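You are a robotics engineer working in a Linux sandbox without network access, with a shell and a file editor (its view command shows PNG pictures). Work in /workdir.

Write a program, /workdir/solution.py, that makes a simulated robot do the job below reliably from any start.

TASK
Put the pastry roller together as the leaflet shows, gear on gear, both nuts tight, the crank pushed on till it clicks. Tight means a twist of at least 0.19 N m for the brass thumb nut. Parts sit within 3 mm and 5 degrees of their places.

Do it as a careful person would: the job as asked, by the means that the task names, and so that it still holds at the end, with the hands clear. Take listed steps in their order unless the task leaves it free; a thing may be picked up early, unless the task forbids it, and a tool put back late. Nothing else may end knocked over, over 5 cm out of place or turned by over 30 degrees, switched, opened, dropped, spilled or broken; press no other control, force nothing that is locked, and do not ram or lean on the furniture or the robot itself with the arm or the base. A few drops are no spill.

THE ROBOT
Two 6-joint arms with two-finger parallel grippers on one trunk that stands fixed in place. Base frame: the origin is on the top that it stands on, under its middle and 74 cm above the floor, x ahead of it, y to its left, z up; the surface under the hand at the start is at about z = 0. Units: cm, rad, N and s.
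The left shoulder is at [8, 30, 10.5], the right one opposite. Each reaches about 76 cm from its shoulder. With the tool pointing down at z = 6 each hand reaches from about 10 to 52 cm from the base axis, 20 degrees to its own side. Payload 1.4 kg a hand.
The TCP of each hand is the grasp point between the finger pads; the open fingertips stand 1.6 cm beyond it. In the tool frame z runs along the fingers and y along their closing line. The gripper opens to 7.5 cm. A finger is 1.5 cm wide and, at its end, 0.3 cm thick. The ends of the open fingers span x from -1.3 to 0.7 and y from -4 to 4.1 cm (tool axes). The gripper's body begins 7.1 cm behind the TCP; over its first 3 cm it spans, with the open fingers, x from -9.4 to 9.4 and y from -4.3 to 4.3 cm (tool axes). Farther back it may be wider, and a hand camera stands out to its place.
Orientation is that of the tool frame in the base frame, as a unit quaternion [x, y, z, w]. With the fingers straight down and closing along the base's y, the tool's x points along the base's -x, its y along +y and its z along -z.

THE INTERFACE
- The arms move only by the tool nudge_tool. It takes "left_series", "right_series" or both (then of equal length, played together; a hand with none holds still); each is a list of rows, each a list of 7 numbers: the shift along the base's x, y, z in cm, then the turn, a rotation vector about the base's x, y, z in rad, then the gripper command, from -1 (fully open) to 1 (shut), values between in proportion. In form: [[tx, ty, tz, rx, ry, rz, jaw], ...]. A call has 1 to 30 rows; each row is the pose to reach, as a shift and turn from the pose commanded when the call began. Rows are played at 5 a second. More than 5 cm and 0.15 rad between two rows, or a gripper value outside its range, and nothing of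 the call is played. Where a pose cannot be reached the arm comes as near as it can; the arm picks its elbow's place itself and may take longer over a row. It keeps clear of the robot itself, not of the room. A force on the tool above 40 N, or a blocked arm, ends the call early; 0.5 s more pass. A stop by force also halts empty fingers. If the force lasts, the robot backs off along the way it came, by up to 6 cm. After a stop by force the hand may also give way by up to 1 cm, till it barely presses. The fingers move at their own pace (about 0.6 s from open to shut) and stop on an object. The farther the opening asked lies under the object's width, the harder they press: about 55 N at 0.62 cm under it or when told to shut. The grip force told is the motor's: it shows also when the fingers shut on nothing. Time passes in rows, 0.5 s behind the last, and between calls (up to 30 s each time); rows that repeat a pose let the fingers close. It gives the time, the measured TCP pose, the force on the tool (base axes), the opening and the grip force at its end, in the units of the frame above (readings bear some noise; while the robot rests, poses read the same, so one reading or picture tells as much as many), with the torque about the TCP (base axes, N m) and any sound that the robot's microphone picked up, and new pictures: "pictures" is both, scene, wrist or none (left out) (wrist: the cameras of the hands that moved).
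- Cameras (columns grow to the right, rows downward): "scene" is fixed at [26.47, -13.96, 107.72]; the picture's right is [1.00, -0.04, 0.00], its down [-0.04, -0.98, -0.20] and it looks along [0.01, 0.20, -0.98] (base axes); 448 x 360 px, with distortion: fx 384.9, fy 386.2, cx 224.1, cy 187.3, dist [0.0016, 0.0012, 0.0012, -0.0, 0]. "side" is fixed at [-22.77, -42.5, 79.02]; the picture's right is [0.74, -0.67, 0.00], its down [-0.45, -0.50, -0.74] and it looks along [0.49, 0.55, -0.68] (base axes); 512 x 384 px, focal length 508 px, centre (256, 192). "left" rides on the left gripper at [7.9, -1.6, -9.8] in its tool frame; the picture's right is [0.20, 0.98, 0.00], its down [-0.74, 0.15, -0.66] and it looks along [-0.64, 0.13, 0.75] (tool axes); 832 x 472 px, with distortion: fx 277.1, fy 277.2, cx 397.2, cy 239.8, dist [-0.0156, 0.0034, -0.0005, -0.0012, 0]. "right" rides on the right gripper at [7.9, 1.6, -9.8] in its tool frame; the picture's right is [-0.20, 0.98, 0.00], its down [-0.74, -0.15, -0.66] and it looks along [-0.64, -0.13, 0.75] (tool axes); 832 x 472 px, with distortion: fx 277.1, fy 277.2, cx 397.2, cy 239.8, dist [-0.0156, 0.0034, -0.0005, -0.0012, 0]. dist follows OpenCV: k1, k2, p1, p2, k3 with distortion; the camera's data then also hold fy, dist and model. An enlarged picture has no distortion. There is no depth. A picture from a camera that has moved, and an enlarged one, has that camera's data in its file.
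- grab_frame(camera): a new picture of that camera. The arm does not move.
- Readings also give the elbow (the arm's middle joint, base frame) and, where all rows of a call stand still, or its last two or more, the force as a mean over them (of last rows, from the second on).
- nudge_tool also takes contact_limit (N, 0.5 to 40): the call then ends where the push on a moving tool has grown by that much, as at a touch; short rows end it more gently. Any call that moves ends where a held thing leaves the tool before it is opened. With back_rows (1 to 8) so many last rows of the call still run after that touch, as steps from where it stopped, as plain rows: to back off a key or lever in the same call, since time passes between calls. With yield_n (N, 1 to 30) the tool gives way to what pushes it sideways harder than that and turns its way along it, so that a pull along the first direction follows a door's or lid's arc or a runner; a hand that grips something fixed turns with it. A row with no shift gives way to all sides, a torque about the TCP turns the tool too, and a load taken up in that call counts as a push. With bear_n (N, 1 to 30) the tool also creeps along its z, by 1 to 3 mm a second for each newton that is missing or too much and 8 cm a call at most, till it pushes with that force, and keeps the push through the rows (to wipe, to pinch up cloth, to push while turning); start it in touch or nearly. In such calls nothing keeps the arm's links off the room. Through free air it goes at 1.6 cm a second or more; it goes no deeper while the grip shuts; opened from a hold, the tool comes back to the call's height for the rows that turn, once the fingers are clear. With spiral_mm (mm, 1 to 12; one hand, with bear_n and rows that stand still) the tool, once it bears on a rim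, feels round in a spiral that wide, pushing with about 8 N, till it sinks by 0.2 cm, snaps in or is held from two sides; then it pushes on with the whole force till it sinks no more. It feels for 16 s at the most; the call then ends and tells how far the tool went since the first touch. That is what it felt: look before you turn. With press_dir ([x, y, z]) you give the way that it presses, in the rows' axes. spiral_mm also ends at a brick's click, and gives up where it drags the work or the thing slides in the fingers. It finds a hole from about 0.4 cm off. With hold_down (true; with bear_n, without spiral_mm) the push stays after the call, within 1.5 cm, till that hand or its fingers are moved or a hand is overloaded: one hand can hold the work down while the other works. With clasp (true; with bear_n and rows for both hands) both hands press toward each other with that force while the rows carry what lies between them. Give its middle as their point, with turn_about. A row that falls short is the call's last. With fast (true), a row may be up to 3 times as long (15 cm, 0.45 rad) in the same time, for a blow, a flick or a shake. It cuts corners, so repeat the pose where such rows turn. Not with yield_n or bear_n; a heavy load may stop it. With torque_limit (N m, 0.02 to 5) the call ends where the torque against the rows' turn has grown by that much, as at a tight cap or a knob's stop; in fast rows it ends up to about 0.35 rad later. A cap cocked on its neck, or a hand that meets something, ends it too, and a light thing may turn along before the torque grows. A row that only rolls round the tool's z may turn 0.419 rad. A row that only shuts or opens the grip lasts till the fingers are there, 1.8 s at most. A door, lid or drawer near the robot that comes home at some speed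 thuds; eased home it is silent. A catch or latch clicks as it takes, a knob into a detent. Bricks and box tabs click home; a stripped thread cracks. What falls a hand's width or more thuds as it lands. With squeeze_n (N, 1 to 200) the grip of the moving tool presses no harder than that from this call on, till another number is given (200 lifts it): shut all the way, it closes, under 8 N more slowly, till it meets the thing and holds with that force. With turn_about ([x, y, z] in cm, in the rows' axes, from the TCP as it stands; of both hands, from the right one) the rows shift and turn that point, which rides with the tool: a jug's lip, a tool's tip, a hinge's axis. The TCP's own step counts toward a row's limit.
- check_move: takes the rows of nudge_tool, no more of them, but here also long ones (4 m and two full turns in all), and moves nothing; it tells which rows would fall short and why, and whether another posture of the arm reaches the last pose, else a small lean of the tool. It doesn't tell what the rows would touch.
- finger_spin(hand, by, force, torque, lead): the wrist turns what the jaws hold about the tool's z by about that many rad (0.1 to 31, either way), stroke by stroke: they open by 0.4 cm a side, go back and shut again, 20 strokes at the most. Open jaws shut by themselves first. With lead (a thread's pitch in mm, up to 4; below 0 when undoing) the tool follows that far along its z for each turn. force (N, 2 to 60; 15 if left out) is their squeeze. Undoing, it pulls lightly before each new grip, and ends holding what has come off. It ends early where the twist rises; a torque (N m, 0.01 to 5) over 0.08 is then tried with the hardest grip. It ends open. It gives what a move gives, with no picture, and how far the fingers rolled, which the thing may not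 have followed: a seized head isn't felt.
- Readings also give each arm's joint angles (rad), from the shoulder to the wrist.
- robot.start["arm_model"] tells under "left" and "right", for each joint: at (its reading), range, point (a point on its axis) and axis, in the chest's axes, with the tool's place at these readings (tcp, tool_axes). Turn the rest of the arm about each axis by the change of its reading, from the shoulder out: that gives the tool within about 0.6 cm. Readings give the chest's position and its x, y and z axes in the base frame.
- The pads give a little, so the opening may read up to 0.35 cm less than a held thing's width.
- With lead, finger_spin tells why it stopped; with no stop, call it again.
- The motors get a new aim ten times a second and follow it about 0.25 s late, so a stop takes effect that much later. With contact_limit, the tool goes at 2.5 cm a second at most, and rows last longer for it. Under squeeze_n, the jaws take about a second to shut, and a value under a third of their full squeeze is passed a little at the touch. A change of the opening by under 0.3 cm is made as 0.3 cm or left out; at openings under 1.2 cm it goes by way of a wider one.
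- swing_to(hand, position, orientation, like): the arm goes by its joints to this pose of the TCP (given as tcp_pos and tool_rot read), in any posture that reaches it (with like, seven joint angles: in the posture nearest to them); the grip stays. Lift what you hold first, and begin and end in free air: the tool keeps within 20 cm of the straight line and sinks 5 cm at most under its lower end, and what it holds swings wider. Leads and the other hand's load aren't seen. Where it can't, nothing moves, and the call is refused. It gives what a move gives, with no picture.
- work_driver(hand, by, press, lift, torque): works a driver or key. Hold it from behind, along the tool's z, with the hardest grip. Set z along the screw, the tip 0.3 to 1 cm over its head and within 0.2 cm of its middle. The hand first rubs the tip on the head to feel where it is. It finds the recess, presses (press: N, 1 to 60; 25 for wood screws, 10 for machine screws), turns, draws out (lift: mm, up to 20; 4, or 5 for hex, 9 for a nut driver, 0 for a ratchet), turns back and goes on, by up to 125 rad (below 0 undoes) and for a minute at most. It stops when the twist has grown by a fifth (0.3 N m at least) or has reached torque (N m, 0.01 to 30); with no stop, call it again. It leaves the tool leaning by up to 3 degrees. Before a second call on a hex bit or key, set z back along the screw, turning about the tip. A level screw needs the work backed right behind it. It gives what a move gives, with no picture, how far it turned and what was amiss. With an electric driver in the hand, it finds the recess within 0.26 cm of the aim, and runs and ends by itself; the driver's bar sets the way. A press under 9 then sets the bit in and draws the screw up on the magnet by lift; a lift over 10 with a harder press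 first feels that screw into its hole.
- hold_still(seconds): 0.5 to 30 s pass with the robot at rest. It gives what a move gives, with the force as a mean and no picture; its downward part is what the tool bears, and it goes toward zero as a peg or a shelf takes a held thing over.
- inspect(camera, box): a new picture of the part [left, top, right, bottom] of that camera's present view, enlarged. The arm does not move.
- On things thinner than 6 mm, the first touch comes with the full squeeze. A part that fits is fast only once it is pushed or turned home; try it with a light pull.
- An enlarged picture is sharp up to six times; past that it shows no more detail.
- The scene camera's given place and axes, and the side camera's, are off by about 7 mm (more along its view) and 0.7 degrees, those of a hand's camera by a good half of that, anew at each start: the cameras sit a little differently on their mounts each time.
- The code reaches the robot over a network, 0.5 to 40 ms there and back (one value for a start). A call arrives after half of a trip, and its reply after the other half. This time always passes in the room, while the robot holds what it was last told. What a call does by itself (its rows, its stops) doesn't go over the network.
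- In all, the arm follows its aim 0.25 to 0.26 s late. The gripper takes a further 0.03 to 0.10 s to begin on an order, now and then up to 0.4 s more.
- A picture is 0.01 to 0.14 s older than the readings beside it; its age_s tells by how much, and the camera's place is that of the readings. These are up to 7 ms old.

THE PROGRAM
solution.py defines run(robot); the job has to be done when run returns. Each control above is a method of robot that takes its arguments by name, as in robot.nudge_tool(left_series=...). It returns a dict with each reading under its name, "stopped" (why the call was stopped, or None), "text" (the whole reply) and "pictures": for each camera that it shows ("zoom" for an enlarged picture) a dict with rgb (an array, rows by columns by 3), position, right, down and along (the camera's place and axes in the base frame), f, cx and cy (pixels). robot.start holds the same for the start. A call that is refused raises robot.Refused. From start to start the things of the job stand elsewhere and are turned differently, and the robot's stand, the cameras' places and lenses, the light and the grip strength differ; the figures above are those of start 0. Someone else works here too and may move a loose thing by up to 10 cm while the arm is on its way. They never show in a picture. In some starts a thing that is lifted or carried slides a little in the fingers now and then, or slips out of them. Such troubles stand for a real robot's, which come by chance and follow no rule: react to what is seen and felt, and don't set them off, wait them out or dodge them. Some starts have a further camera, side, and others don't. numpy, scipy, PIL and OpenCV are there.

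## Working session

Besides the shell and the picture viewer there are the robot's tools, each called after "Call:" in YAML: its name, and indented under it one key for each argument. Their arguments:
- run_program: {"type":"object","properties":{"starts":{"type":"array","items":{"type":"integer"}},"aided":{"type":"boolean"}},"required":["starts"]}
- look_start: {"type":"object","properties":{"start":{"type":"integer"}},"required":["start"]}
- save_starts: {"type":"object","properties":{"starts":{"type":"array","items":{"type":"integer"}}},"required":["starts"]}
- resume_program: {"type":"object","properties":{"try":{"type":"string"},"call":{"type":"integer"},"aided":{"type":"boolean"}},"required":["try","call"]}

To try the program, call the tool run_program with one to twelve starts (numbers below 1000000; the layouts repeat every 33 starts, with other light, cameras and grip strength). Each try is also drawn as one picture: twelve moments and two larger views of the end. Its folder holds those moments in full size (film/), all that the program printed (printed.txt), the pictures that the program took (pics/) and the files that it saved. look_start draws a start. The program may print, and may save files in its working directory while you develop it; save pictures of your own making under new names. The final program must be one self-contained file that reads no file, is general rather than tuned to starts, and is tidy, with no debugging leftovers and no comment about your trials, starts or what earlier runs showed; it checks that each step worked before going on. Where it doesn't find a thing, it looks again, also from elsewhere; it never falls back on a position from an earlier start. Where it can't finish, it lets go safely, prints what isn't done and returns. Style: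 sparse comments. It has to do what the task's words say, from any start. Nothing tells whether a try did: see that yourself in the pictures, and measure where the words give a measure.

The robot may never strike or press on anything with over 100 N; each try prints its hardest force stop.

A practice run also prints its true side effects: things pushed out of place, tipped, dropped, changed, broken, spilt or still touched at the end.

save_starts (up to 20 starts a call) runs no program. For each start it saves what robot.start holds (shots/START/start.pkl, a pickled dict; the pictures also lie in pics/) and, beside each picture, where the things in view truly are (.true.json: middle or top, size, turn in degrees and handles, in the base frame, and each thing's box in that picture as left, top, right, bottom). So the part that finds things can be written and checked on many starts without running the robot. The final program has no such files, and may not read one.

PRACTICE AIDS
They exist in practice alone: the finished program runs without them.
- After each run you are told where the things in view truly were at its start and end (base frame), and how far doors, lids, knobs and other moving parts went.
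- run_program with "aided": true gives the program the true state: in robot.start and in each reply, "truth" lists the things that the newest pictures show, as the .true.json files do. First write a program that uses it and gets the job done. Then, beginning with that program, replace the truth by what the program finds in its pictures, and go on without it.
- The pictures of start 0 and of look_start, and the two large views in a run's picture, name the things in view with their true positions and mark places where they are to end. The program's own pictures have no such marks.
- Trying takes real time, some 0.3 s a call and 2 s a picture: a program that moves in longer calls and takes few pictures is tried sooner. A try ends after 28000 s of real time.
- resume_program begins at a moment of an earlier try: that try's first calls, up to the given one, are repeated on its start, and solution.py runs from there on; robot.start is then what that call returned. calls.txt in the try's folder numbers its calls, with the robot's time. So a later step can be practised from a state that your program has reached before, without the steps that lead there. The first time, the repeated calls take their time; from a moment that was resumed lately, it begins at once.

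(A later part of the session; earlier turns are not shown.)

```bash
cd /workdir && cat src/5_arm.py
```

```text
# -------------------------------------------------------------------- arms

TREMBLE = np.linspace(FRICTION_LAG + [0.007, 0, 0, 0.002, 0.006, 0.006], 0.5 * FRICTION_LAG, 12)
TREMBLE *= np.cos(np.arange(12) * np.pi / 2)[:, None]


class Arm:
    """One arm. Joint angles are as the motors read them; poses are true ones, by the calibration."""

    def __init__(self, cell, side):
        self.cell, self.side = cell, side
        self.sign = 1 if side == 'left' else -1
        start = cell.robot.start
        self.base = shift(np.array(start['chest position']).round(1) * [1, 1, 0] + [6, 30 * self.sign, 0])
        self.take(start)
        view = Picture(start['pictures'][side])
        self.lens = view.f, view.c, view.size
        self.given_mount = inv(forward(self.base, self.q)) @ view.camera
        self.white = np.median(view.rgb[-70:, 330:470].reshape(-1, 3), 0)
        self.housing = camera_model(self.given_mount)
        self.sightings, self.finger_sighting = [], None
        self.calibrate(ERROR_MEANS)
        self.postures = np.random.default_rng(0).uniform([-1.4, -1, -1, 0.3, -1.1, -1.95], [1.4, 0.8, 1, 1.45, 1.1, 1.95],
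                                                         (80000, 6))
        self.eyes = np.vstack([forward(self.base, q) @ self.given_mount for q in batches(self.postures, 5000)])
        self.used = []
        self.goal, self.aim = self.q.copy(), self.q.copy()
        self.parked = np.array([self.sign, -0.3, -0.05, 1.35, 0, 0])
        self.lead, self.trim = np.zeros(6), np.zeros(6)
        self.width, self.held, self.grip, self.hold_width = min(self.opening, 7.5), None, None, 0.0

    def calibrate(self, errors):
        self.errors, self.offset = errors, errors[:6]
        self.stand, self.mount = self.base @ untwist(errors[6:12]), self.given_mount @ untwist(errors[12:])
        self.low, self.high = LOW - np.minimum(self.offset + 0.03, 0), HIGH - np.maximum(self.offset - 0.03, 0)

    def take(self, reply):
        self.reading = {key[len(self.side) + 1:]: value for key, value in reply.items() if key.startswith(self.side)}
        self.q = inverse(self.base, pose(Rotation.from_quat(self.reading['tool_rot']).as_matrix(),
                                         self.reading['tcp_pos']))
        self.opening = self.reading['opening']

    def links(self, q):
        return chain(self.stand, q + self.offset + FLEX * gravity_torque(chain(self.base, q)))

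    def pose_at(self, q):
        return self.links(q)[..., 6, :, :]

    def joints_for(self, T):
        q = inverse(self.stand, T) - self.offset
        return q - FLEX * gravity_torque(chain(self.base, q))

    def leeway(self, q):
        """How far the joints are from their nearest limit."""
        return np.minimum(q - self.low, self.high - q).min(-1)

    def nearest(self, T):
        """Joint angles that reach the position of T, leaning the tool as far as the limits demand."""
        for _ in range(8):
            q = np.clip(self.joints_for(T), self.low + 0.04, self.high - 0.04)
            T = pose(self.pose_at(q)[..., :3, :3], T[..., :3, 3])
        return q

    @property
    def tool(self):
        return self.pose_at(self.q)

    @property
    def camera(self):
        return self.tool @ self.mount

    def hand(self, tools, opening=None):
        opening = self.opening if opening is None else opening
        return [(fingers_model(round(opening * 10) / 10), tools), (PALM, tools), (self.housing, tools)]

    def body(self, q, opening=None, load=True):
        links = self.links(q)
        tools = links[..., 6, :, :]
        parts = self.hand(tools, opening) + [(ARM_LINKS[i], links[..., i, :, :]) for i in (1, 2, 3)]
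        return parts + ([(self.held.model, tools @ self.grip)] if self.held and load else [])

    def gaps(self, q, opening=None, ignore=(), load=True, most=2.0, planning=False):
        """For each posture, the least gap to the things, the table and the robot itself."""
        body, other = self.body(q, opening, load), self.cell.other(self)
        rest = other.body(other.parked if planning else other.q) + [(ARM_LINKS[0], other.stand)]
        folded = [(model, inv(body[3][1]) @ tools) for model, tools in body[:3]]
        own, spare = [(ARM_LINKS[0], self.stand), (TRUNK, np.eye(4))], 1.5 * self.cell.caution
        return np.minimum.reduce([
            clearance(body, self.cell.things(ignore), most),
            clearance(body[1:3], [], most + 0.7) - 0.7,
            clearance(body, rest, most + 3, floor=False) - 3,
            clearance(body[:3], own, most + 2, floor=False) - 0.5 - spare,
            clearance(folded, [(ARM_LINKS[1], np.eye(4))], most + 1.5, floor=False) - spare])

    # Moving

    def yielding(self, q, point, force, torque=(0, 0, 0)):
        """How far the aims must lie beyond the joints to exert a force at a point, and a torque."""
        J = jacobian(self.links(q), point)
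        return np.einsum('...wj,...w->...j', J, np.concatenate(np.broadcast_arrays(force, torque), -1)) / STIFFNESS

    def play(self, path, extra=0.0, lead=True, settle=False, **options):
        """Plays joint angles as rows, aiming ahead for friction and weight. Returns the last reply.

        With settle it ends in a dying tremble, which centres the joints in their friction and backlash."""
        path, aims = np.atleast_2d(path), []
        for q in path:
            self.lead = np.clip(self.lead + 3 * (q - self.goal), -FRICTION_LAG, FRICTION_LAG) * lead
            self.goal = q
            aims.append(q + self.lead + self.trim)
        if settle:
            path, aims = np.vstack([path, self.goal + 0 * TREMBLE]), np.vstack([aims, self.goal + self.trim + TREMBLE])
            self.lead = np.zeros(6)
        aims = aims + np.zeros_like(path) + extra
        if self.held:
            centres = apply(self.pose_at(path) @ self.grip, self.held.model.centre[None])[:, 0]
            aims += self.yielding(path, centres, self.held.kind.weight * Z)
        aims = np.clip(aims, LOW + 0.003, HIGH - 0.003)
        steps = np.diff(forward(self.base, np.vstack([self.aim, aims])), axis=0)
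        sizes = np.maximum(norm(steps[:, :3, 3]) / 4.5, norm(steps[:, :3, :3].reshape(-1, 9)) / 0.18)
        parts = (sizes / (3 if options.get('fast') else 1)).astype(int) + 1
        aims = np.vstack([np.linspace(a, b, n + 1)[1:] for a, b, n in zip(np.vstack([self.aim, aims]), aims, parts)])
        while len(aims):
            now, poses = forward(self.base, self.aim), forward(self.base, aims[:30])
            turns = rotvec(poses[:, :3, :3] @ now[:3, :3].T)
            n = np.argmax(np.r_[norm(turns), 9] > 2.8)
            rows = np.c_[poses[:, :3, 3] - now[:3, 3], turns, np.full(len(poses), 1 - self.width / 3.75)][:n]
            reply = self.cell.call('nudge_tool', **{self.side + '_series': rows.tolist()}, **options)
            self.aim, aims = aims[n - 1], aims[n:]
            if 'out of reach' in reply['text']:
                reply['stopped'] = reply['stopped'] or 'out of reach'
            if reply['stopped']:
                self.forget_aim()
            if self.held and self.opening < self.hold_width - 0.6:
                self.held.lost = True
                raise Failed(f'the {self.release().kind.name} slipped from the fingers')
            if reply['stopped']:
                break
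        return reply

    def release(self):
        part, self.held = self.held, None
        part.pose = self.tool @ self.grip
        return part

    def forget_aim(self):
        """For when the commanded pose is the measured one."""
        self.goal, self.aim, self.lead = self.q.copy(), self.q.copy(), np.zeros(6)

    def paced(self, corners, step):
        """Rows along joint-space corners, about step cm apart, starting and ending gently."""
        fine = np.vstack([np.linspace(a, b, 12)[:-1] for a, b in zip(corners, corners[1:])] + [corners[-1]])
        moves = np.diff(forward(self.base, fine), axis=0)
        lengths = np.maximum(norm(moves[:, :3, 3]), 24 * norm(moves[:, :3, :3].reshape(-1, 9)))
        way = np.r_[0, np.cumsum(np.maximum(lengths, 25 * np.abs(np.diff(fine, axis=0)).max(1)) + 1e-6)]
        n = int(way[-1] / step + 1.9)
        pace = np.minimum(np.minimum(np.arange(1, n + 1), np.arange(n, 0, -1)), 2.5)
        return np.array([np.interp(np.cumsum(pace) / pace.sum() * way[-1], way, joint) for joint in fine.T]).T

    def line(self, T, step=1.0, **options):
        """Moves the tool straight to a pose."""
        corners = self.nearest(between(self.pose_at(self.goal), T, np.linspace(0, 1, 7)[1:]))
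        return self.play(np.vstack([self.paced(np.vstack([self.goal, corners]), step), corners[-1]]), **options)

    def raised(self, q, height):
        T = self.pose_at(q)
        T[..., 2, 3] = np.maximum(T[..., 2, 3], height)
        return self.nearest(T)

    def way_to(self, q):
        """The corners of a way to joint angles that keeps clear of everything."""
        ends, opening = np.array([self.goal, q]), max(self.opening, self.width)
        tools, room = self.pose_at(ends), self.gaps(ends, opening)
        if room[1] < -0.1:
            raise Failed(f'something is in the way of the {self.side} hand')

        def allowed(postures):
            places = self.pose_at(postures)[:, :3, 3]
            away = norm(places[:, None] - tools[:, :3, 3])
            high = places[:, 2] >= np.minimum((tools[:, 2, 3] - 1 + 0.3 * away).min(1), 11)
            needed = np.minimum((room - 0.15 + widening * away).min(1), 1.8)
            return high & (self.gaps(postures, opening) >= needed)

        random, above = np.random.default_rng(0), self.raised(np.repeat(ends, 3, 0), [12, 21, 29] * 2)
        for count, lowest, widening in ((14, 27, 0.2), (40, 12, 0.1), (120, 12, 0.03)):
            others = ends[0] + random.uniform(-0.2, 1.2, (count, 1)) * (ends[1] - ends[0])
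            others = self.raised(others + random.normal(0, 0.3, (count, 6)), random.uniform(lowest, 28, count))
            near = self.nearest(shift(random.normal(6 * Z, 4, (count // 5, 1, 3))) @ tools).reshape(-1, 6)
            nodes = np.vstack([above, others, near])
            nodes = np.vstack([ends, nodes[allowed(nodes)]])
            way = shortest_way(nodes, lambda i, j: allowed(self.paced(nodes[[i, j]], 1.5)).all())
            if way is not None:
                return way
        raise Failed('there is no free way')

    def travel(self, q, settle=False):
        rows = self.paced(self.way_to(q), 2.6 if self.held else 3.6)
        reply = self.play(np.vstack([rows, q]), settle=settle)
        if norm(self.miss()) > 2:
            raise Failed(f'the {self.side} arm did not get through: {reply["stopped"] or "it is held back"}')

    def reach(self, T, tolerance=0.05):
        """Comes to rest at a pose close by, trimming the aim by what it misses."""
        for gain in (0.8, 0.5, 0.4):
            self.line(T, settle=True)
            self.learn(gain)
            if norm(self.miss() * [1, 1, 0.5]) < tolerance:
                break

    def learn(self, gain):
        say('    learn', self.miss(), (self.goal - self.q) * 1000, self.trim * 1000)
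        self.trim = np.clip(self.trim + gain * (self.goal - self.q), -0.04, 0.04)

    def miss(self):
        """From where the fingertips should be to where they are."""
        return np.subtract(*apply(self.pose_at(np.array([self.q, self.goal])), 1.6 * Z[None])[:, 0])

    def park(self):
        if norm(self.parked - self.goal) > 0.1:
            self.travel(self.parked)

    def jaws(self, width, **options):
        self.width = float(np.clip(width, 0, 7.5))
        return self.play([self.goal] * 3, **options)

    # Seeing

    def look(self, points=None, margin=0.0):
        """A picture of the hand's camera; with points, enlarged on them with a margin in cm."""
        if points is None:
            data = self.cell.call('grab_frame', camera=self.side)['pictures'][self.side]
        else:
            f, c, size = self.lens
            local = apply(inv(self.camera), np.atleast_2d(points))
            depth = np.maximum(local[:, 2:], 3)
            low = (f * (local[:, :2] - margin) / depth + c).min(0).clip(0, size - 40)
            high = (f * (local[:, :2] + margin) / depth + c).max(0).clip(low + 30, size)
            box = [int(edge) for edge in (*low, *high)]
            data = self.cell.call('inspect', camera=self.side, box=box)['pictures']['zoom']
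        picture = Picture(data, self.camera, self.hand(self.tool)[:2], self.white)
        picture.arm, picture.q = self, self.q
        return picture

    def update(self, picture):
        """Places one of its pictures anew, by the present calibration."""
        tool = self.pose_at(picture.q)
        picture.camera, picture.hand = tool @ self.mount, [(model, tool) for model, _ in picture.hand]

    def face(self, points, near, far, variety=0.0):
        """Goes where the camera, near to far away, sees points well; variety favours postures not used before."""
        rays = points.mean(0) - self.eyes[:, :3, 3]
        aimed = (np.sum(self.eyes[:, :3, 2] * unit(rays), 1) > 0.8) & (self.leeway(self.postures) > 0.03)
        picks = np.flatnonzero(aimed & (norm(rays) > near) & (norm(rays) < far) & (unit(rays)[:, 2] < -0.45))
        q, cameras = self.postures[picks], self.eyes[picks]
        local = apply(inv(cameras), points)
        u, v = np.moveaxis(local[..., :2] / np.maximum(local[..., 2:], 0.1), -1, 0)
        beside_fingers = np.abs(u) > 0.25 + 0.7 * v + self.width / 12 * (v > -0.25)
        free = (np.abs(u) < 1.2) & (v > -0.7) & (v < 0.4) & (beside_fingers | (v < -0.25))
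        sight = np.mean(free * (cameras[:, None, 2, 3] - points[:, 2]) * near / norm(local) ** 2, 1) * free.mean(1)
        novelty = norm(q[:, None] - self.postures[self.used])
        novelty += norm(cameras[:, None, :3, 3] - self.eyes[self.used, :3, 3]) / 12
        score = sight + variety * novelty.min(1, initial=4) * (sight > 0.2) - 0.02 * norm(q - self.goal)
        score -= 0.3 * (variety > 0) * (norm(cameras[:, :3, 3] - self.camera[:3, 3]) < 13)
        order = np.argsort(-score)[:400]
        order = order[self.gaps(q[order], most=2.5) >= 2.5] if len(order) else order
        if not len(order):
            raise Failed(f'no view for the {self.side} camera')
        self.used.append(picks[order[0]])
        self.travel(q[order[0]], settle=True)
```

```bash
cd /workdir && cat src/6_cell.py
```

```text
# ---------------------------------------------------------------- the cell

TABLE = (12, 52), (-70, 66)
LIKELY = 0.85  # the least score of a thing that is there
TRAYS = {'narrow tray': [name for name in ('cap', 'pressure block', 'spacer', 'bearing', 'nut') for _ in range(2)],
         'wide tray': ['short roller', 'short roller', 'crank', 'feed table']}


def levelled(T, z=FEET):
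    return flat(*T[:2, 3], heading(T), z)


def askew(T):
    return norm(T[2, :2]) > 2 * DEG


class Cell:
    """The arms and what is known of the things on the table."""

    def __init__(self, robot):
        self.robot = robot
        self.arms = [Arm(self, 'left'), Arm(self, 'right')]
        self.frame, self.trays, self.parts, self.fixtures = None, [], [], [TRUNK, UNSEEN]
        self.mounted, self.assembly, self.pegs, self.sounds = [], FRAME, [], ''
        self.caution = 1.0  # scales the margins of a grip; less once no grip was found

    def call(self, name, **arguments):
        reply = getattr(self.robot, name)(**arguments)
        self.sounds += str(reply.get('heard', ''))
        if 'left_tcp_pos' in reply:
            for arm in self.arms:
                arm.take(reply)
        return reply

    def other(self, arm):
        return self.arms[arm is self.arms[0]]

    def things(self, ignore=()):
        """The model and pose of all that stands on the table."""
        ignore = [None, *ignore] + [arm.held for arm in self.arms] + [part for part in self.parts if part.lost]
        return [(model, np.eye(4)) for model in self.fixtures] + [
            (thing.model, thing.pose) for thing in [self.frame] + self.trays + self.parts if thing not in ignore]

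    def floor(self, spots):
        """The height of what lies under spots: the table, a tray or the frame's base."""
        tops = [(tray, TRAY_FLOOR) for tray in self.trays] + [(self.frame, FEET + 1.2)]
        return np.max([thing.covers(spots, 0) * top for thing, top in tops], 0)

    def grounded(self, part):
        """A loose part's pose, raised where it seems to reach into what it lies on."""
        return shift(0, 0, np.clip(self.floor(part.centre) - part.points[:, 2].min(), 0, 0.6)) @ part.pose

    # Calibration: joint offsets, the arms' stands and the cameras' mounts, from the fingers and the frame

    def sight_fingers(self, arm):
        tips = np.array([(0, side * y, z) for side in (-1, 1) for y, z in ((4, 1.6), (5, -3))])
        picture, model = arm.look(apply(arm.tool, tips), 1.2), fingers_model(round(arm.opening, 1))
        picture.camera, picture.hand = arm.given_mount, []
        spread = spread_of(0.4, 0.4 * DEG, arm.mount[:3, 3])
        T = capture([picture], model, np.eye(4), spread, 0.3)
        T, told, found = fit([picture], model, T, spread, 0.15, np.eye(4))
        if found > 0.5:
            arm.finger_sighting = inv(arm.given_mount) @ T, weight_of(told, 0.04, 0.3 * DEG)
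            arm.width = 0.0

    def sight_frame(self, picture):
        """Looks for the frame in one picture whose camera may be some degrees off."""
        picture.arm.update(picture)
        known = picture.arm.sightings
        region = np.add.outer(self.frame.pose[:2, 3], (-6, 6)) if known else TABLE
        results = [(0, None, None)]
        for T in ([self.frame.pose] if known else []) + search([picture], KINDS['frame'], region, 4, lambda _: FEET):
            spread = spread_of(0.4, 2.5 * DEG, (inv(T) @ picture.camera)[:3, 3]) + spread_of(0.5, 1.5 * DEG)
            T = capture([picture], FRAME, T, spread, 0.7, 400)
            for reach in (0.7, 0.3):
                T, told, found = fit([picture], FRAME, T, 16 * spread, reach)
            results.append((found * min(1, evidence(picture, FRAME, T[None], 0.2)[2, 0] / 0.6), T, told))
            if known and results[-1][0] > 0.5:
                break
        found, T, told = max(results, key=lambda result: result[0])
        if found > 0.45:
            picture.arm.sightings.append((picture.q, inv(picture.camera) @ T, weight_of(told, 0.04, 0.12 * DEG)))
            self.frame = self.frame or Thing(KINDS['frame'], T)
            self.calibrate()

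    def calibrate(self):
        def misses(x):
            rows = []
            for arm, errors in zip(self.arms, x[:36].reshape(2, 18)):
                arm.calibrate(errors)
                rows.append((errors - ERROR_MEANS) / ERROR_SIZES)
                rows.append((arm.pose_at(inverse(np.eye(4), HOME)) - arm.base @ HOME)[:3, 3] / 0.12)
                if arm.finger_sighting:
                    rows.append(arm.finger_sighting[1] @ twist(inv(arm.mount @ arm.finger_sighting[0])))
                if arm.sightings:
                    q, seen, weights = map(np.array, zip(*arm.sightings))
                    off = twist(inv(arm.pose_at(q) @ arm.mount @ seen) @ flat(*x[36:], FEET))
                    rows.append(np.einsum('nij,nj->ni', weights, off).ravel())
            return np.concatenate(rows)

        x = np.r_[self.arms[0].errors, self.arms[1].errors, self.frame.pose[:2, 3], heading(self.frame.pose)]
        for loss in ('soft_l1', 'cauchy'):
            x = least_squares(misses, x, loss=loss, f_scale=2, x_scale='jac', max_nfev=25).x
        self.frame.pose = flat(*x[36:], FEET)
        misses(x)

    # Survey

    def survey(self):
        for arm in self.arms:
            arm.line(shift(0, 0, max(2, 22 - arm.tool[2, 3])) @ arm.tool, 2.5)
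        for arm in self.arms:
            arm.park()
        pictures = self.look_over(0)
        for _ in range(2):
            pictures += [] if self.frame else self.look_over(0.2)
        if not self.frame:
            raise Failed('the frame was not found')
        for arm in self.arms:
            for _ in range(12):
                if len(arm.sightings) < 6 or not arm.finger_sighting:
                    arm.face(thinned(self.frame.points, 30), 24, 38, 0.4)
                    if not arm.finger_sighting:
                        self.sight_fingers(arm)
                    self.sight_frame(arm.look(self.frame.points if arm.sightings else None, 2))
            arm.park()
            if len(arm.sightings) < 4:
                raise Failed(f'the {arm.side} camera could not make out the frame')
        for picture in pictures:
            picture.arm.update(picture)
        self.find_parts(pictures)
        self.fixtures = [TRUNK, FAR_SIDE]
        self.tell_rollers_apart()

    def look_over(self, variety):
        pictures = []
        for arm in self.arms:
            for y in (48, 26, 6):
                spots = grid((18, 50), (y - 18, y + 19), 6) * [1, arm.sign]
                arm.face(np.c_[spots, np.ones(len(spots))], 34, 48, variety)
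                if not arm.finger_sighting:
                    self.sight_fingers(arm)
                    arm.play(arm.goal, settle=True)
                pictures.append(arm.look())
            arm.park()
        for picture in pictures[::-1]:
            self.sight_frame(picture)
        return pictures

    def nearer(self, point):
        return min(self.arms, key=lambda arm: norm(arm.stand[:2, 3] - point[:2]))

    def view(self, region, count, near=30):
        """Pictures of a region of the table from fresh viewpoints."""
        spots = grid(*region, near / 6)
        points = np.vstack([np.c_[spots, np.full(len(spots), z)] for z in (0, 5)])
        arm, pictures = self.nearer(region.mean(1)), []
        self.other(arm).park()
        for _ in range(count):
            arm.face(points, near, 1.5 * near, 0.08)
            pictures.append(arm.look(points, near / 10))
        return pictures

    def find_parts(self, overviews):
        for name, contents in TRAYS.items():
            trays = locate(overviews, KINDS[name], ((22, 44), TABLE[1]), 4, lambda _: 0, [self.frame] + self.trays, blur=0.5)
            region = around(trays[0].points, 0) if trays else np.array(TABLE)
            pictures, wanted = self.view(region, 2), list(contents)
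            say('tray', [(t.centre, round(t.score, 2)) for t in trays[:2]])
            if trays and trays[0].score > LIKELY:
                tray = trays[0]
                tray.pose = levelled(fit(pictures, tray.model, tray.pose, lying(tray.pose, 0.7, 2 * DEG, 0.1), 0.7)[0], 0)
                self.trays.append(tray)
            for margin, least in ((0, 0.95), (5, 0.9), (12, LIKELY), (40, LIKELY)):
                region = np.clip(region + [-margin, margin], *np.array(TABLE).T[..., None])
                pictures += (self.view(region, 2) if margin else []) + (overviews if margin == 12 else [])
                for name in list(wanted):
                    part = self.find(KINDS[name], pictures, region + [-2, 2], [KINDS[name].rests], [self.frame])
                    if part and part.score > least:
                        self.parts.append(part)
                        wanted.remove(name)
                if not wanted:
                    break
            else:
                raise Failed(f'not found: {", ".join(wanted)}')

    def tell_rollers_apart(self):
        rollers, signs = [part for part in self.parts if part.kind.name == 'short roller'], np.zeros(2)
        ends = around(np.vstack([apply(part.pose, AXLE_END.points) for part in rollers]), 3)
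        for _ in range(3):
            for picture, (i, part) in itertools.product(self.view(ends, 2, 20), enumerate(rollers)):
                T = fit([picture], part.model, part.pose, lying(part.pose, 0.3, DEG), 0.4)[0]
                signs[i] += fit([picture], AXLE_END, T, spread_of(0.04, 0.1 * DEG), 0.08)[2]
            say('rollers', signs)
            if np.ptp(signs) > 0.5:
                break
        longer, self.pegs = rollers[signs.argmax()], [(PEGS, part.pose) for part in rollers]
        longer.kind, longer.model = KINDS['long roller'], LONG_ROLLER

    def find(self, kind, pictures, region, groups, taken, **options):
        """The likeliest part of a kind that is not known yet, lying in one of the groups of rests; or None."""
        taken = taken + [part for part in self.parts if not part.lost]
        most = max(3, int(3 + 2 * kind.model.radius) // len(groups))
        things = [thing for rests in groups
                  for thing in locate(pictures, kind, region, most, self.floor, taken, rests, **options)]
        say('found', kind.name, [(t.centre, t.pose[2, :3].round(1), round(float(t.score), 2)) for t in sorted(things, key=lambda t: -t.score)[:1 + 4 * (len(groups) > 1)]])

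        def worth(thing):
            return thing.score + 0.25 * np.log1p(sum(len(p.visible(thing.model, thing.pose)[0]) for p in pictures))

        return max((thing for thing in things if thing.score > LIKELY), key=worth, default=None)

    def confirm(self, part, pictures):
        """Whether a loose part lies about where it was; if so, its pose is refined."""
        for picture in pictures:
            picture.blockers = self.things([part])
            picture.explain([other for other in self.parts if other is not part and not other.lost])
        spread = lying(part.pose, 0.4, 0.5 / part.model.radius, 0.15, 0.4 * DEG)
        T = capture(pictures, part.model, part.pose, spread, 0.3, 200)
        T, _, found = fit(pictures, part.model, T, spread, 0.2, part.pose)
        score = merit(pictures, part.model, T[None], 0.25)[0]
        say('confirm', part.kind.name, round(found, 2), round(score, 2), twist(inv(part.pose) @ T))
        for picture in pictures:
            picture.blockers = []
        part.lost = found < 0.22 or found + score < LIKELY
        part.pose = part.pose if part.lost else T
        return not part.lost

    def make_out(self, part, pictures, region):
        """Looks for a lost part in pictures, then from close by to tell how it lies."""
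        kind = part.kind
        groups, taken = [kind.rests] + [[T] for T in kind.falls], [self.frame] * (kind.colour == 'green')
        if thing := self.find(kind, pictures, region, groups, taken):
            part.pose, part.lost, region = thing.pose, False, around(thing.points, 1)
            pictures = self.view(region, 2, 11 + 2 * kind.model.radius ** 0.9)
            part.lost = True
            if thing := self.find(kind, pictures, region, groups, taken, blur=0.2, tilt=3 * DEG):
                part.pose, part.lost = thing.pose, False

    def find_again(self, part):
        """Looks for a lost part round its last place, then farther off; checks its neighbours on the way."""
        last = part.centre[:2]
        tiles = sorted(grid((21, 45), (-55, 56), 22), key=lambda tile: norm(tile - last))
        for centre in [last, last, *tiles]:
            region = np.clip(centre[:, None] + [-13, 13], *np.array(TABLE).T[..., None])
            pictures = self.view(region, 2)
            for other in self.parts:
                if other.seat is None and not other.lost and norm(other.centre[:2] - centre) < 10:
                    self.confirm(other, pictures)
            self.make_out(part, pictures, region)
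            if not part.lost:
                return
        raise Failed(f'the {part.kind.name} was not found again')

    def find_lost(self):
        for _ in range(6):
            for part in self.parts:
                if part.lost:
                    self.find_again(part)

    def place_frame(self, T):
        self.frame.pose = T
        for part in self.mounted:
            part.pose = T @ part.seat

    def join(self, part, seat):
        """Notes where in the frame a part sits; None if it is loose."""
        part.seat, self.assembly = seat, Model(0.2).add(FRAME, np.eye(4))
        self.mounted = [part for part in self.parts if part.seat is not None]
        for part in self.mounted:
            self.assembly.add(part.model, part.seat, part.model is not CAP)
        self.assembly.gathered()
        self.place_frame(self.frame.pose)

    def fit_frame(self, pictures, prior, spread, reach, blockers=()):
        """The frame's pose by all that is mounted, and the share of edges found."""
        for picture in pictures:
            picture.blockers = self.things([self.frame, *self.mounted]) + [(part.model, part.pose) for part in blockers]
            picture.explain(blockers)
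        starts = [self.frame.pose] + ([capture(pictures, self.assembly, prior, spread, reach, 300, 600)] if reach > 0.2 else [])
        fits = [fit(pictures, self.assembly, start, spread, reach, prior)[::2] for start in starts]
        say('see_frame', [round(f[1], 2) for f in fits], twist(inv(self.frame.pose) @ max(fits, key=lambda result: result[1])[0]) * [1, 1, 1, 57, 57, 57])
        return max(fits, key=lambda result: result[1])

    def see_frame(self, pictures):
        """Whether the frame stands about where it was; if so, its pose is refined."""
        spread = lying(self.frame.pose, 0.8, 4 * DEG, 0.25, (0.5 if self.mounted else 2) * DEG)
        T, found = self.fit_frame(pictures, self.frame.pose, spread, 0.55)
        if found > 0.3:
            self.place_frame(T if askew(T) else levelled(T))
        return found > 0.3

    def find_frame(self):
        last = self.frame.pose
        for margin in (0, 8, 14):
            region = around(apply(last, FRAME.points), margin)
            pictures = self.view(region, 2 if margin else 1)
            others = [thing.pose for thing in locate(pictures, KINDS['frame'], region, 3, lambda _: FEET)] if margin else []
            for T in others + [last]:
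                self.place_frame(T)
                if self.see_frame(pictures):
                    return
        raise Failed('the frame was not found again')
```

```bash
cd /workdir && cat src/7_frame.py src/9_fasten.py
```

```text
# -------------------------------------------------------- moving the frame
# Lifted a little by one cheek, the frame turns on its far edge or slides lengthwise, like a wheelbarrow.

RIM = np.array([p for p in itertools.product(np.linspace(-10.5, 10.5, 8), np.linspace(-7, 7, 6), [0])
                if abs(p[0]) > 10 or abs(p[1]) > 6])
STUDS = np.array([(-CHEEK, STUD, 0), (CHEEK, STUD, 0)])
MOVES = [(side, shift(-10.5 * side, 0, 0) @ flat(way, 0, angle * DEG) @ shift(10.5 * side, 0, 0))
         for side in (-1, 1) for way, angle in ((2, 0), (-2, 0), (0, 6), (0, -6))]
CHEEK_GRIPS = grips((0, 180), (0.1, 8.6), (-15, 0, 15))


def handy(cell, T, slack):
    """Whether the frame stands where one arm reaches well over both studs, with room for the crank."""
    crank = apply(T, np.array([(17, SLOT, 0)]))[0]
    return not askew(T) and norm(crank) > 18 - slack and crank[0] < 38 + slack and any(
        np.abs(norm(apply(T, STUDS)[:, :2] - arm.stand[:2, 3]) - 26.5).max() < slack for arm in cell.arms)


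def frame_route(cell):
    """The moves, as (number, pose after it), that bring the frame to a handy place."""
    spots = grid((-10, 80), (-90, 90), 0.5)
    spots = np.c_[spots, np.full(len(spots), 0.3)]
    room = np.min([model.distance(apply(inv(T), spots)) for model, T in cell.things([cell.frame])
                   + [(ARM_LINKS[0], arm.stand) for arm in cell.arms]], 0).reshape(180, 360)
    stands = np.array([arm.stand[:2, 3] for arm in cell.arms])

    def gap(T):
        return room[tuple(np.round(2 * apply(T, RIM)[:, :2] + (20, 180)).astype(int).T)].min()

    least, tie = min(gap(cell.frame.pose) - 0.3, 1), itertools.count()
    queue, seen = [(0, next(tie), [(-9, levelled(cell.frame.pose))])], set()
    while queue:
        cost, _, route = heapq.heappop(queue)
        last, T = route[-1]
        key = last // 4, round(T[0, 3] / 1.5), round(T[1, 3] / 1.5), round(heading(T) / (6 * DEG))
        if key in seen:
            continue
        seen.add(key)
        if len(route) > 1 and handy(cell, T, 3) and gap(T) > 1.5:
            return route[1:]
        for number, (side, move) in enumerate(MOVES):
            cheek = apply(np.array([T, T @ move]), np.array([(side * CHEEK, SLOT, 0)]))[..., :2]
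            if np.all(np.abs(norm(cheek - stands) - 28) < 12, 0).any() and (free := gap(T @ move)) > least:
                price = 1 + 2 * (number != last) + 8 * (number // 4 != last // 4) + 4 * max(0, 2.8 - free) ** 2
                heapq.heappush(queue, (cost + price, next(tie), route + [(number, T @ move)]))
    raise Failed('there is no room to move the frame')


def walk_frame(cell, arm, route):
    """Follows a route with the frame in the hand, adding as much force as its friction turns out to need."""
    grip, extra = inv(cell.frame.pose) @ arm.tool, np.zeros(6)
    height, width = FEET + grip[2, 3], arm.opening

    def pull(T, force):
        nonlocal extra
        q = arm.nearest(T)
        before, extra = extra, arm.yielding(q, T[:3, 3], force)
        arm.play(np.linspace(arm.goal, q, 6)[1:], np.linspace(before, extra, 6)[1:], lead=False)
        0 and say('walk', force, -arm.miss(), rotvec(T[:3, :3] @ arm.tool[:3, :3].T) / DEG, arm.reading['force'], arm.opening)
        return -arm.miss() * [1, 1, 0]

    pull(shift(0, 0, 0.6) @ arm.tool, 12 * Z)
    for (number, T), (previous, _) in zip(route, [(None, None)] + route):
        target = shift(0, 0, 0.6) @ T @ grip
        if number != previous:
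            force = 12 * Z + (7 if number % 4 < 2 else 2) * unit((target - arm.tool)[:3, 3] * [1, 1, 0])
        for _ in range(6):
            miss = pull(target, force)
            force = force + 1.3 * miss
            if norm(miss) < 1 or abs(arm.opening - width) > 0.12:
                break
        if norm(miss) > 1.5 or abs(arm.opening - width) > 0.12:
            break
    for _ in range(2):
        pull(shift(0, 0, height - arm.tool[2, 3]) @ arm.tool, 0 * Z)
    yaw = wrap(heading(arm.tool[:, 1:]) - heading(grip[:, 1:]))
    cell.place_frame(flat(*(arm.tool[:3, 3] - rot(yaw * Z) @ grip[:3, 3])[:2], yaw, FEET))


def move_frame(cell):
    for _ in range(16):
        if handy(cell, cell.frame.pose, 5):
            return
        route = frame_route(cell)
        say('route', [n for n, _ in route], route[-1][1][:2, 3], heading(route[-1][1]) / DEG)
        side = MOVES[route[0][0]][0]
        route = list(itertools.takewhile(lambda step: MOVES[step[0]][0] == side, route))
        poses, choices = np.array([cell.frame.pose] + [T for _, T in route]), []
        for arm in cell.arms:
            arm.park()
        for arm, grip in itertools.product(cell.arms, shift(side * CHEEK, SLOT, 0) @ CHEEK_GRIPS):
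            q = arm.joints_for(poses @ grip)
            count = np.argmin(np.r_[(arm.leeway(q) > 0.1) & (arm.gaps(q, 7.5, [cell.frame]) > 1), False])
            if count > 1 and arm.gaps(q[:1], 7.5)[0] > 0.15:
                choices.append((count + np.minimum(arm.leeway(q[:count]), 0.3).min() - 0.4 * norm(grip[:2, 2]),
                                count, arm, grip))
        if not choices:
            raise Failed('no hand can take hold of the frame')
        _, count, arm, grip = max(choices, key=lambda choice: choice[0])
        say('frame grip', arm.side, count, len(route), grip[:3, 3], grip[:3, 0])
        arm.width = 7.5
        arm.travel(arm.nearest(shift(0, 0, 8.5) @ cell.frame.pose @ grip), settle=True)
        if not cell.see_frame([arm.look(cell.frame.points, 2)]):
            cell.find_frame()
            continue
        arm.reach(shift(0, 0, 5.3) @ cell.frame.pose @ grip, 0.1)
        arm.line(cell.frame.pose @ grip)
        say('down', arm.miss())
        if norm(arm.miss()) < 0.8:
            arm.jaws(0)
            walk_frame(cell, arm, route[:count - 1])
            arm.jaws(7.5)
        arm.line(shift(0, 0, 8.5) @ arm.tool, 1.5)
        if not cell.see_frame([arm.look(cell.frame.points, 2)]):
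            cell.find_frame()
        say('frame', cell.frame.pose[:2, 3], heading(cell.frame.pose) / DEG)
    raise Failed('the frame could not be brought within reach')


# ----------------------------------------------------------- nuts and crank

NUT_HOLD = shift(0, 0, 0.25) @ KINDS['nut'].grips[0]
SEATED_TWIST, TIGHT_TWIST = 0.17, 0.45  # N m as read, with the wrist's own friction


def swing(arm, T):
    """The yaws of the longest clockwise stroke about a nut's seat."""
    yaws = np.arange(360, -360, -4) * DEG
    good = arm.leeway(arm.joints_for(T @ turn(Z, yaws) @ NUT_HOLD)) > 0.05
    runs = [list(run) for reached, run in itertools.groupby(range(len(yaws)), good.__getitem__) if reached]
    run = max(runs, key=len, default=[])
    if len(run) < 10:
        raise Failed('the hand cannot turn the nut')
    return np.linspace(yaws[run[0]], yaws[run[-1]], len(run) // 5 + 2)


def draw_tight(arm, T, yaws):
    """Turns a seated nut with the full grip until the twist is well over what is asked."""
    arm.jaws(0)
    yaw, felt = yaws[0], [0, 0]
    while yaw > yaws[-1] + 0.2:
        yaw -= np.clip(0.5 * (TIGHT_TWIST - felt[-1]), 0.03, 0.2)
        arm.play(arm.nearest(T @ turn(Z, yaw) @ NUT_HOLD), lead=False)
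        felt.append(arm.reading['wrist_torque'][2])
        say('tight', (yaws[0] - yaw) / DEG, arm.reading['wrist_torque'], arm.opening)
        if np.mean(felt[-2:]) > TIGHT_TWIST:
            return True
    return False


def set_on_stud(fitting):
    fitting.enter()
    fitting.arm.line(fitting.tool(fitting.seat.release - 0.3), 0.5)
    say('on stud', fitting.offset())
    fitting.leave(1.1, 2.5)


def tighten(fitting):
    """Runs a nut down with a grip that slips when it seats, and draws it tight."""
    T, width, arm = fitting.place, fitting.part.kind.width, fitting.arm
    yaws = swing(arm, T)
    back, forth = (arm.nearest(T @ shift(0, 0, z) @ turn(Z, yaws) @ NUT_HOLD) for z in (0, -0.15))
    arm.width = width + 1.1
    arm.travel(arm.nearest(shift(0, 0, 2.5) @ arm.pose_at(back[0])))
    arm.line(arm.pose_at(back[0]), settle=True)
    arm.learn(0.8)
    felt, tight = 0, False
    for _ in range(45):
        if felt < SEATED_TWIST:
            arm.width = width - 0.35
            arm.play([arm.goal, *forth[1:]], fast=True)
            felt = arm.reading['wrist_torque'][2]
            say('stroke', arm.reading['wrist_torque'], arm.reading['finger_force'], arm.opening, arm.miss(), (arm.goal - arm.q)[5])
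            if arm.reading['finger_force'] < 1:
                break
        elif (fitting.gauge() or 0) > 0.3:
            felt = 0
        elif tight := draw_tight(arm, T, yaws):
            break
        arm.width = width + 1.1
        arm.play([arm.goal, *back[np.argmin(norm(back - arm.goal))::-1]], fast=True)
    arm.jaws(width + 1.1)
    arm.line(shift(0, 0, 3) @ arm.tool)
    if not tight:
        raise Failed('the nut did not get tight')


def push_on(fitting):
    """Pushes the crank along its axle, harder step by step, until it clicks."""
    arm, cell = fitting.arm, fitting.cell
    fitting.enter()
    cell.sounds = ''
    arm.line(fitting.tool(0), 0.3)
    for force in range(4, 37, 4):
        arm.play([arm.goal] * 2, fitting.push(force), lead=False)
        say('push', force, fitting.offset(), arm.reading['force'], arm.opening)
        clicked = 'snap' in cell.sounds or 'click' in cell.sounds
        if clicked or fitting.out() < -2.5:
            break
    arm.play([arm.goal] * 2)
    if not clicked:
        arm.line(fitting.tool(fitting.seat.depth + 1), 0.5)
        raise Failed('the crank did not click')
    fitting.leave(1.2, 4)


# ------------------------------------------------------------------ the job

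def withdraw(arm):
    """Takes a hand straight up, out of whatever it was doing."""
    arm.trim = np.zeros(6)
    arm.play(arm.q)
    if not arm.held and arm.opening < 2:
        arm.jaws(2)
    arm.line(shift(0, 0, np.clip(21 - arm.tool[2, 3], 0, 10)) @ arm.tool, 1.5, settle=True)
    arm.forget_aim()


def recover(cell):
    """Frees the hands after a mishap and finds out anew where things are."""
    for arm in cell.arms:
        if norm(arm.goal - arm.parked) > 0.1:
            withdraw(arm)
    cell.find_frame()
    for arm in cell.arms:
        if arm.held:
            put_aside(cell, arm)


def mount(cell, seat):
    name, fitting, cell.caution = seat.kind.name, None, 1.0
    insert, allowed = {'nut': (set_on_stud, seat.depth), 'crank': (push_on, 0.45)}.get(name, (Fitting.set_in, 0.3))
    for attempt in range(8):
        try:
            if attempt:
                recover(cell)
            if fitting is None or fitting.part.seat is None:
                fitting = fetch(cell, seat)
                insert(fitting)
            fitting.check(allowed)
            if name == 'nut':
                tighten(fitting)
                cell.find_frame()
            return
        except Failed as trouble:
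            print(f'Mishap: {trouble}.')
    raise Failed(f'the {name} could not be mounted')


def run(robot):
    cell, left = Cell(robot), list(SEATS)
    try:
        cell.survey()
        move_frame(cell)
        while left:
            mount(cell, left[0])
            left.pop(0)
        print('The pastry roller is put together.')
    except Failed as trouble:
        print(f'Stopped: {trouble}. Not done: {", ".join(seat.kind.name for seat in left)}.')
    for arm in cell.arms:
        try:
            if left:
                withdraw(arm)
            if arm.held:
                put_aside(cell, arm)
            arm.park()
        except Failed as trouble:
            print(f'The {arm.side} hand stays where it is: {trouble}.')
```

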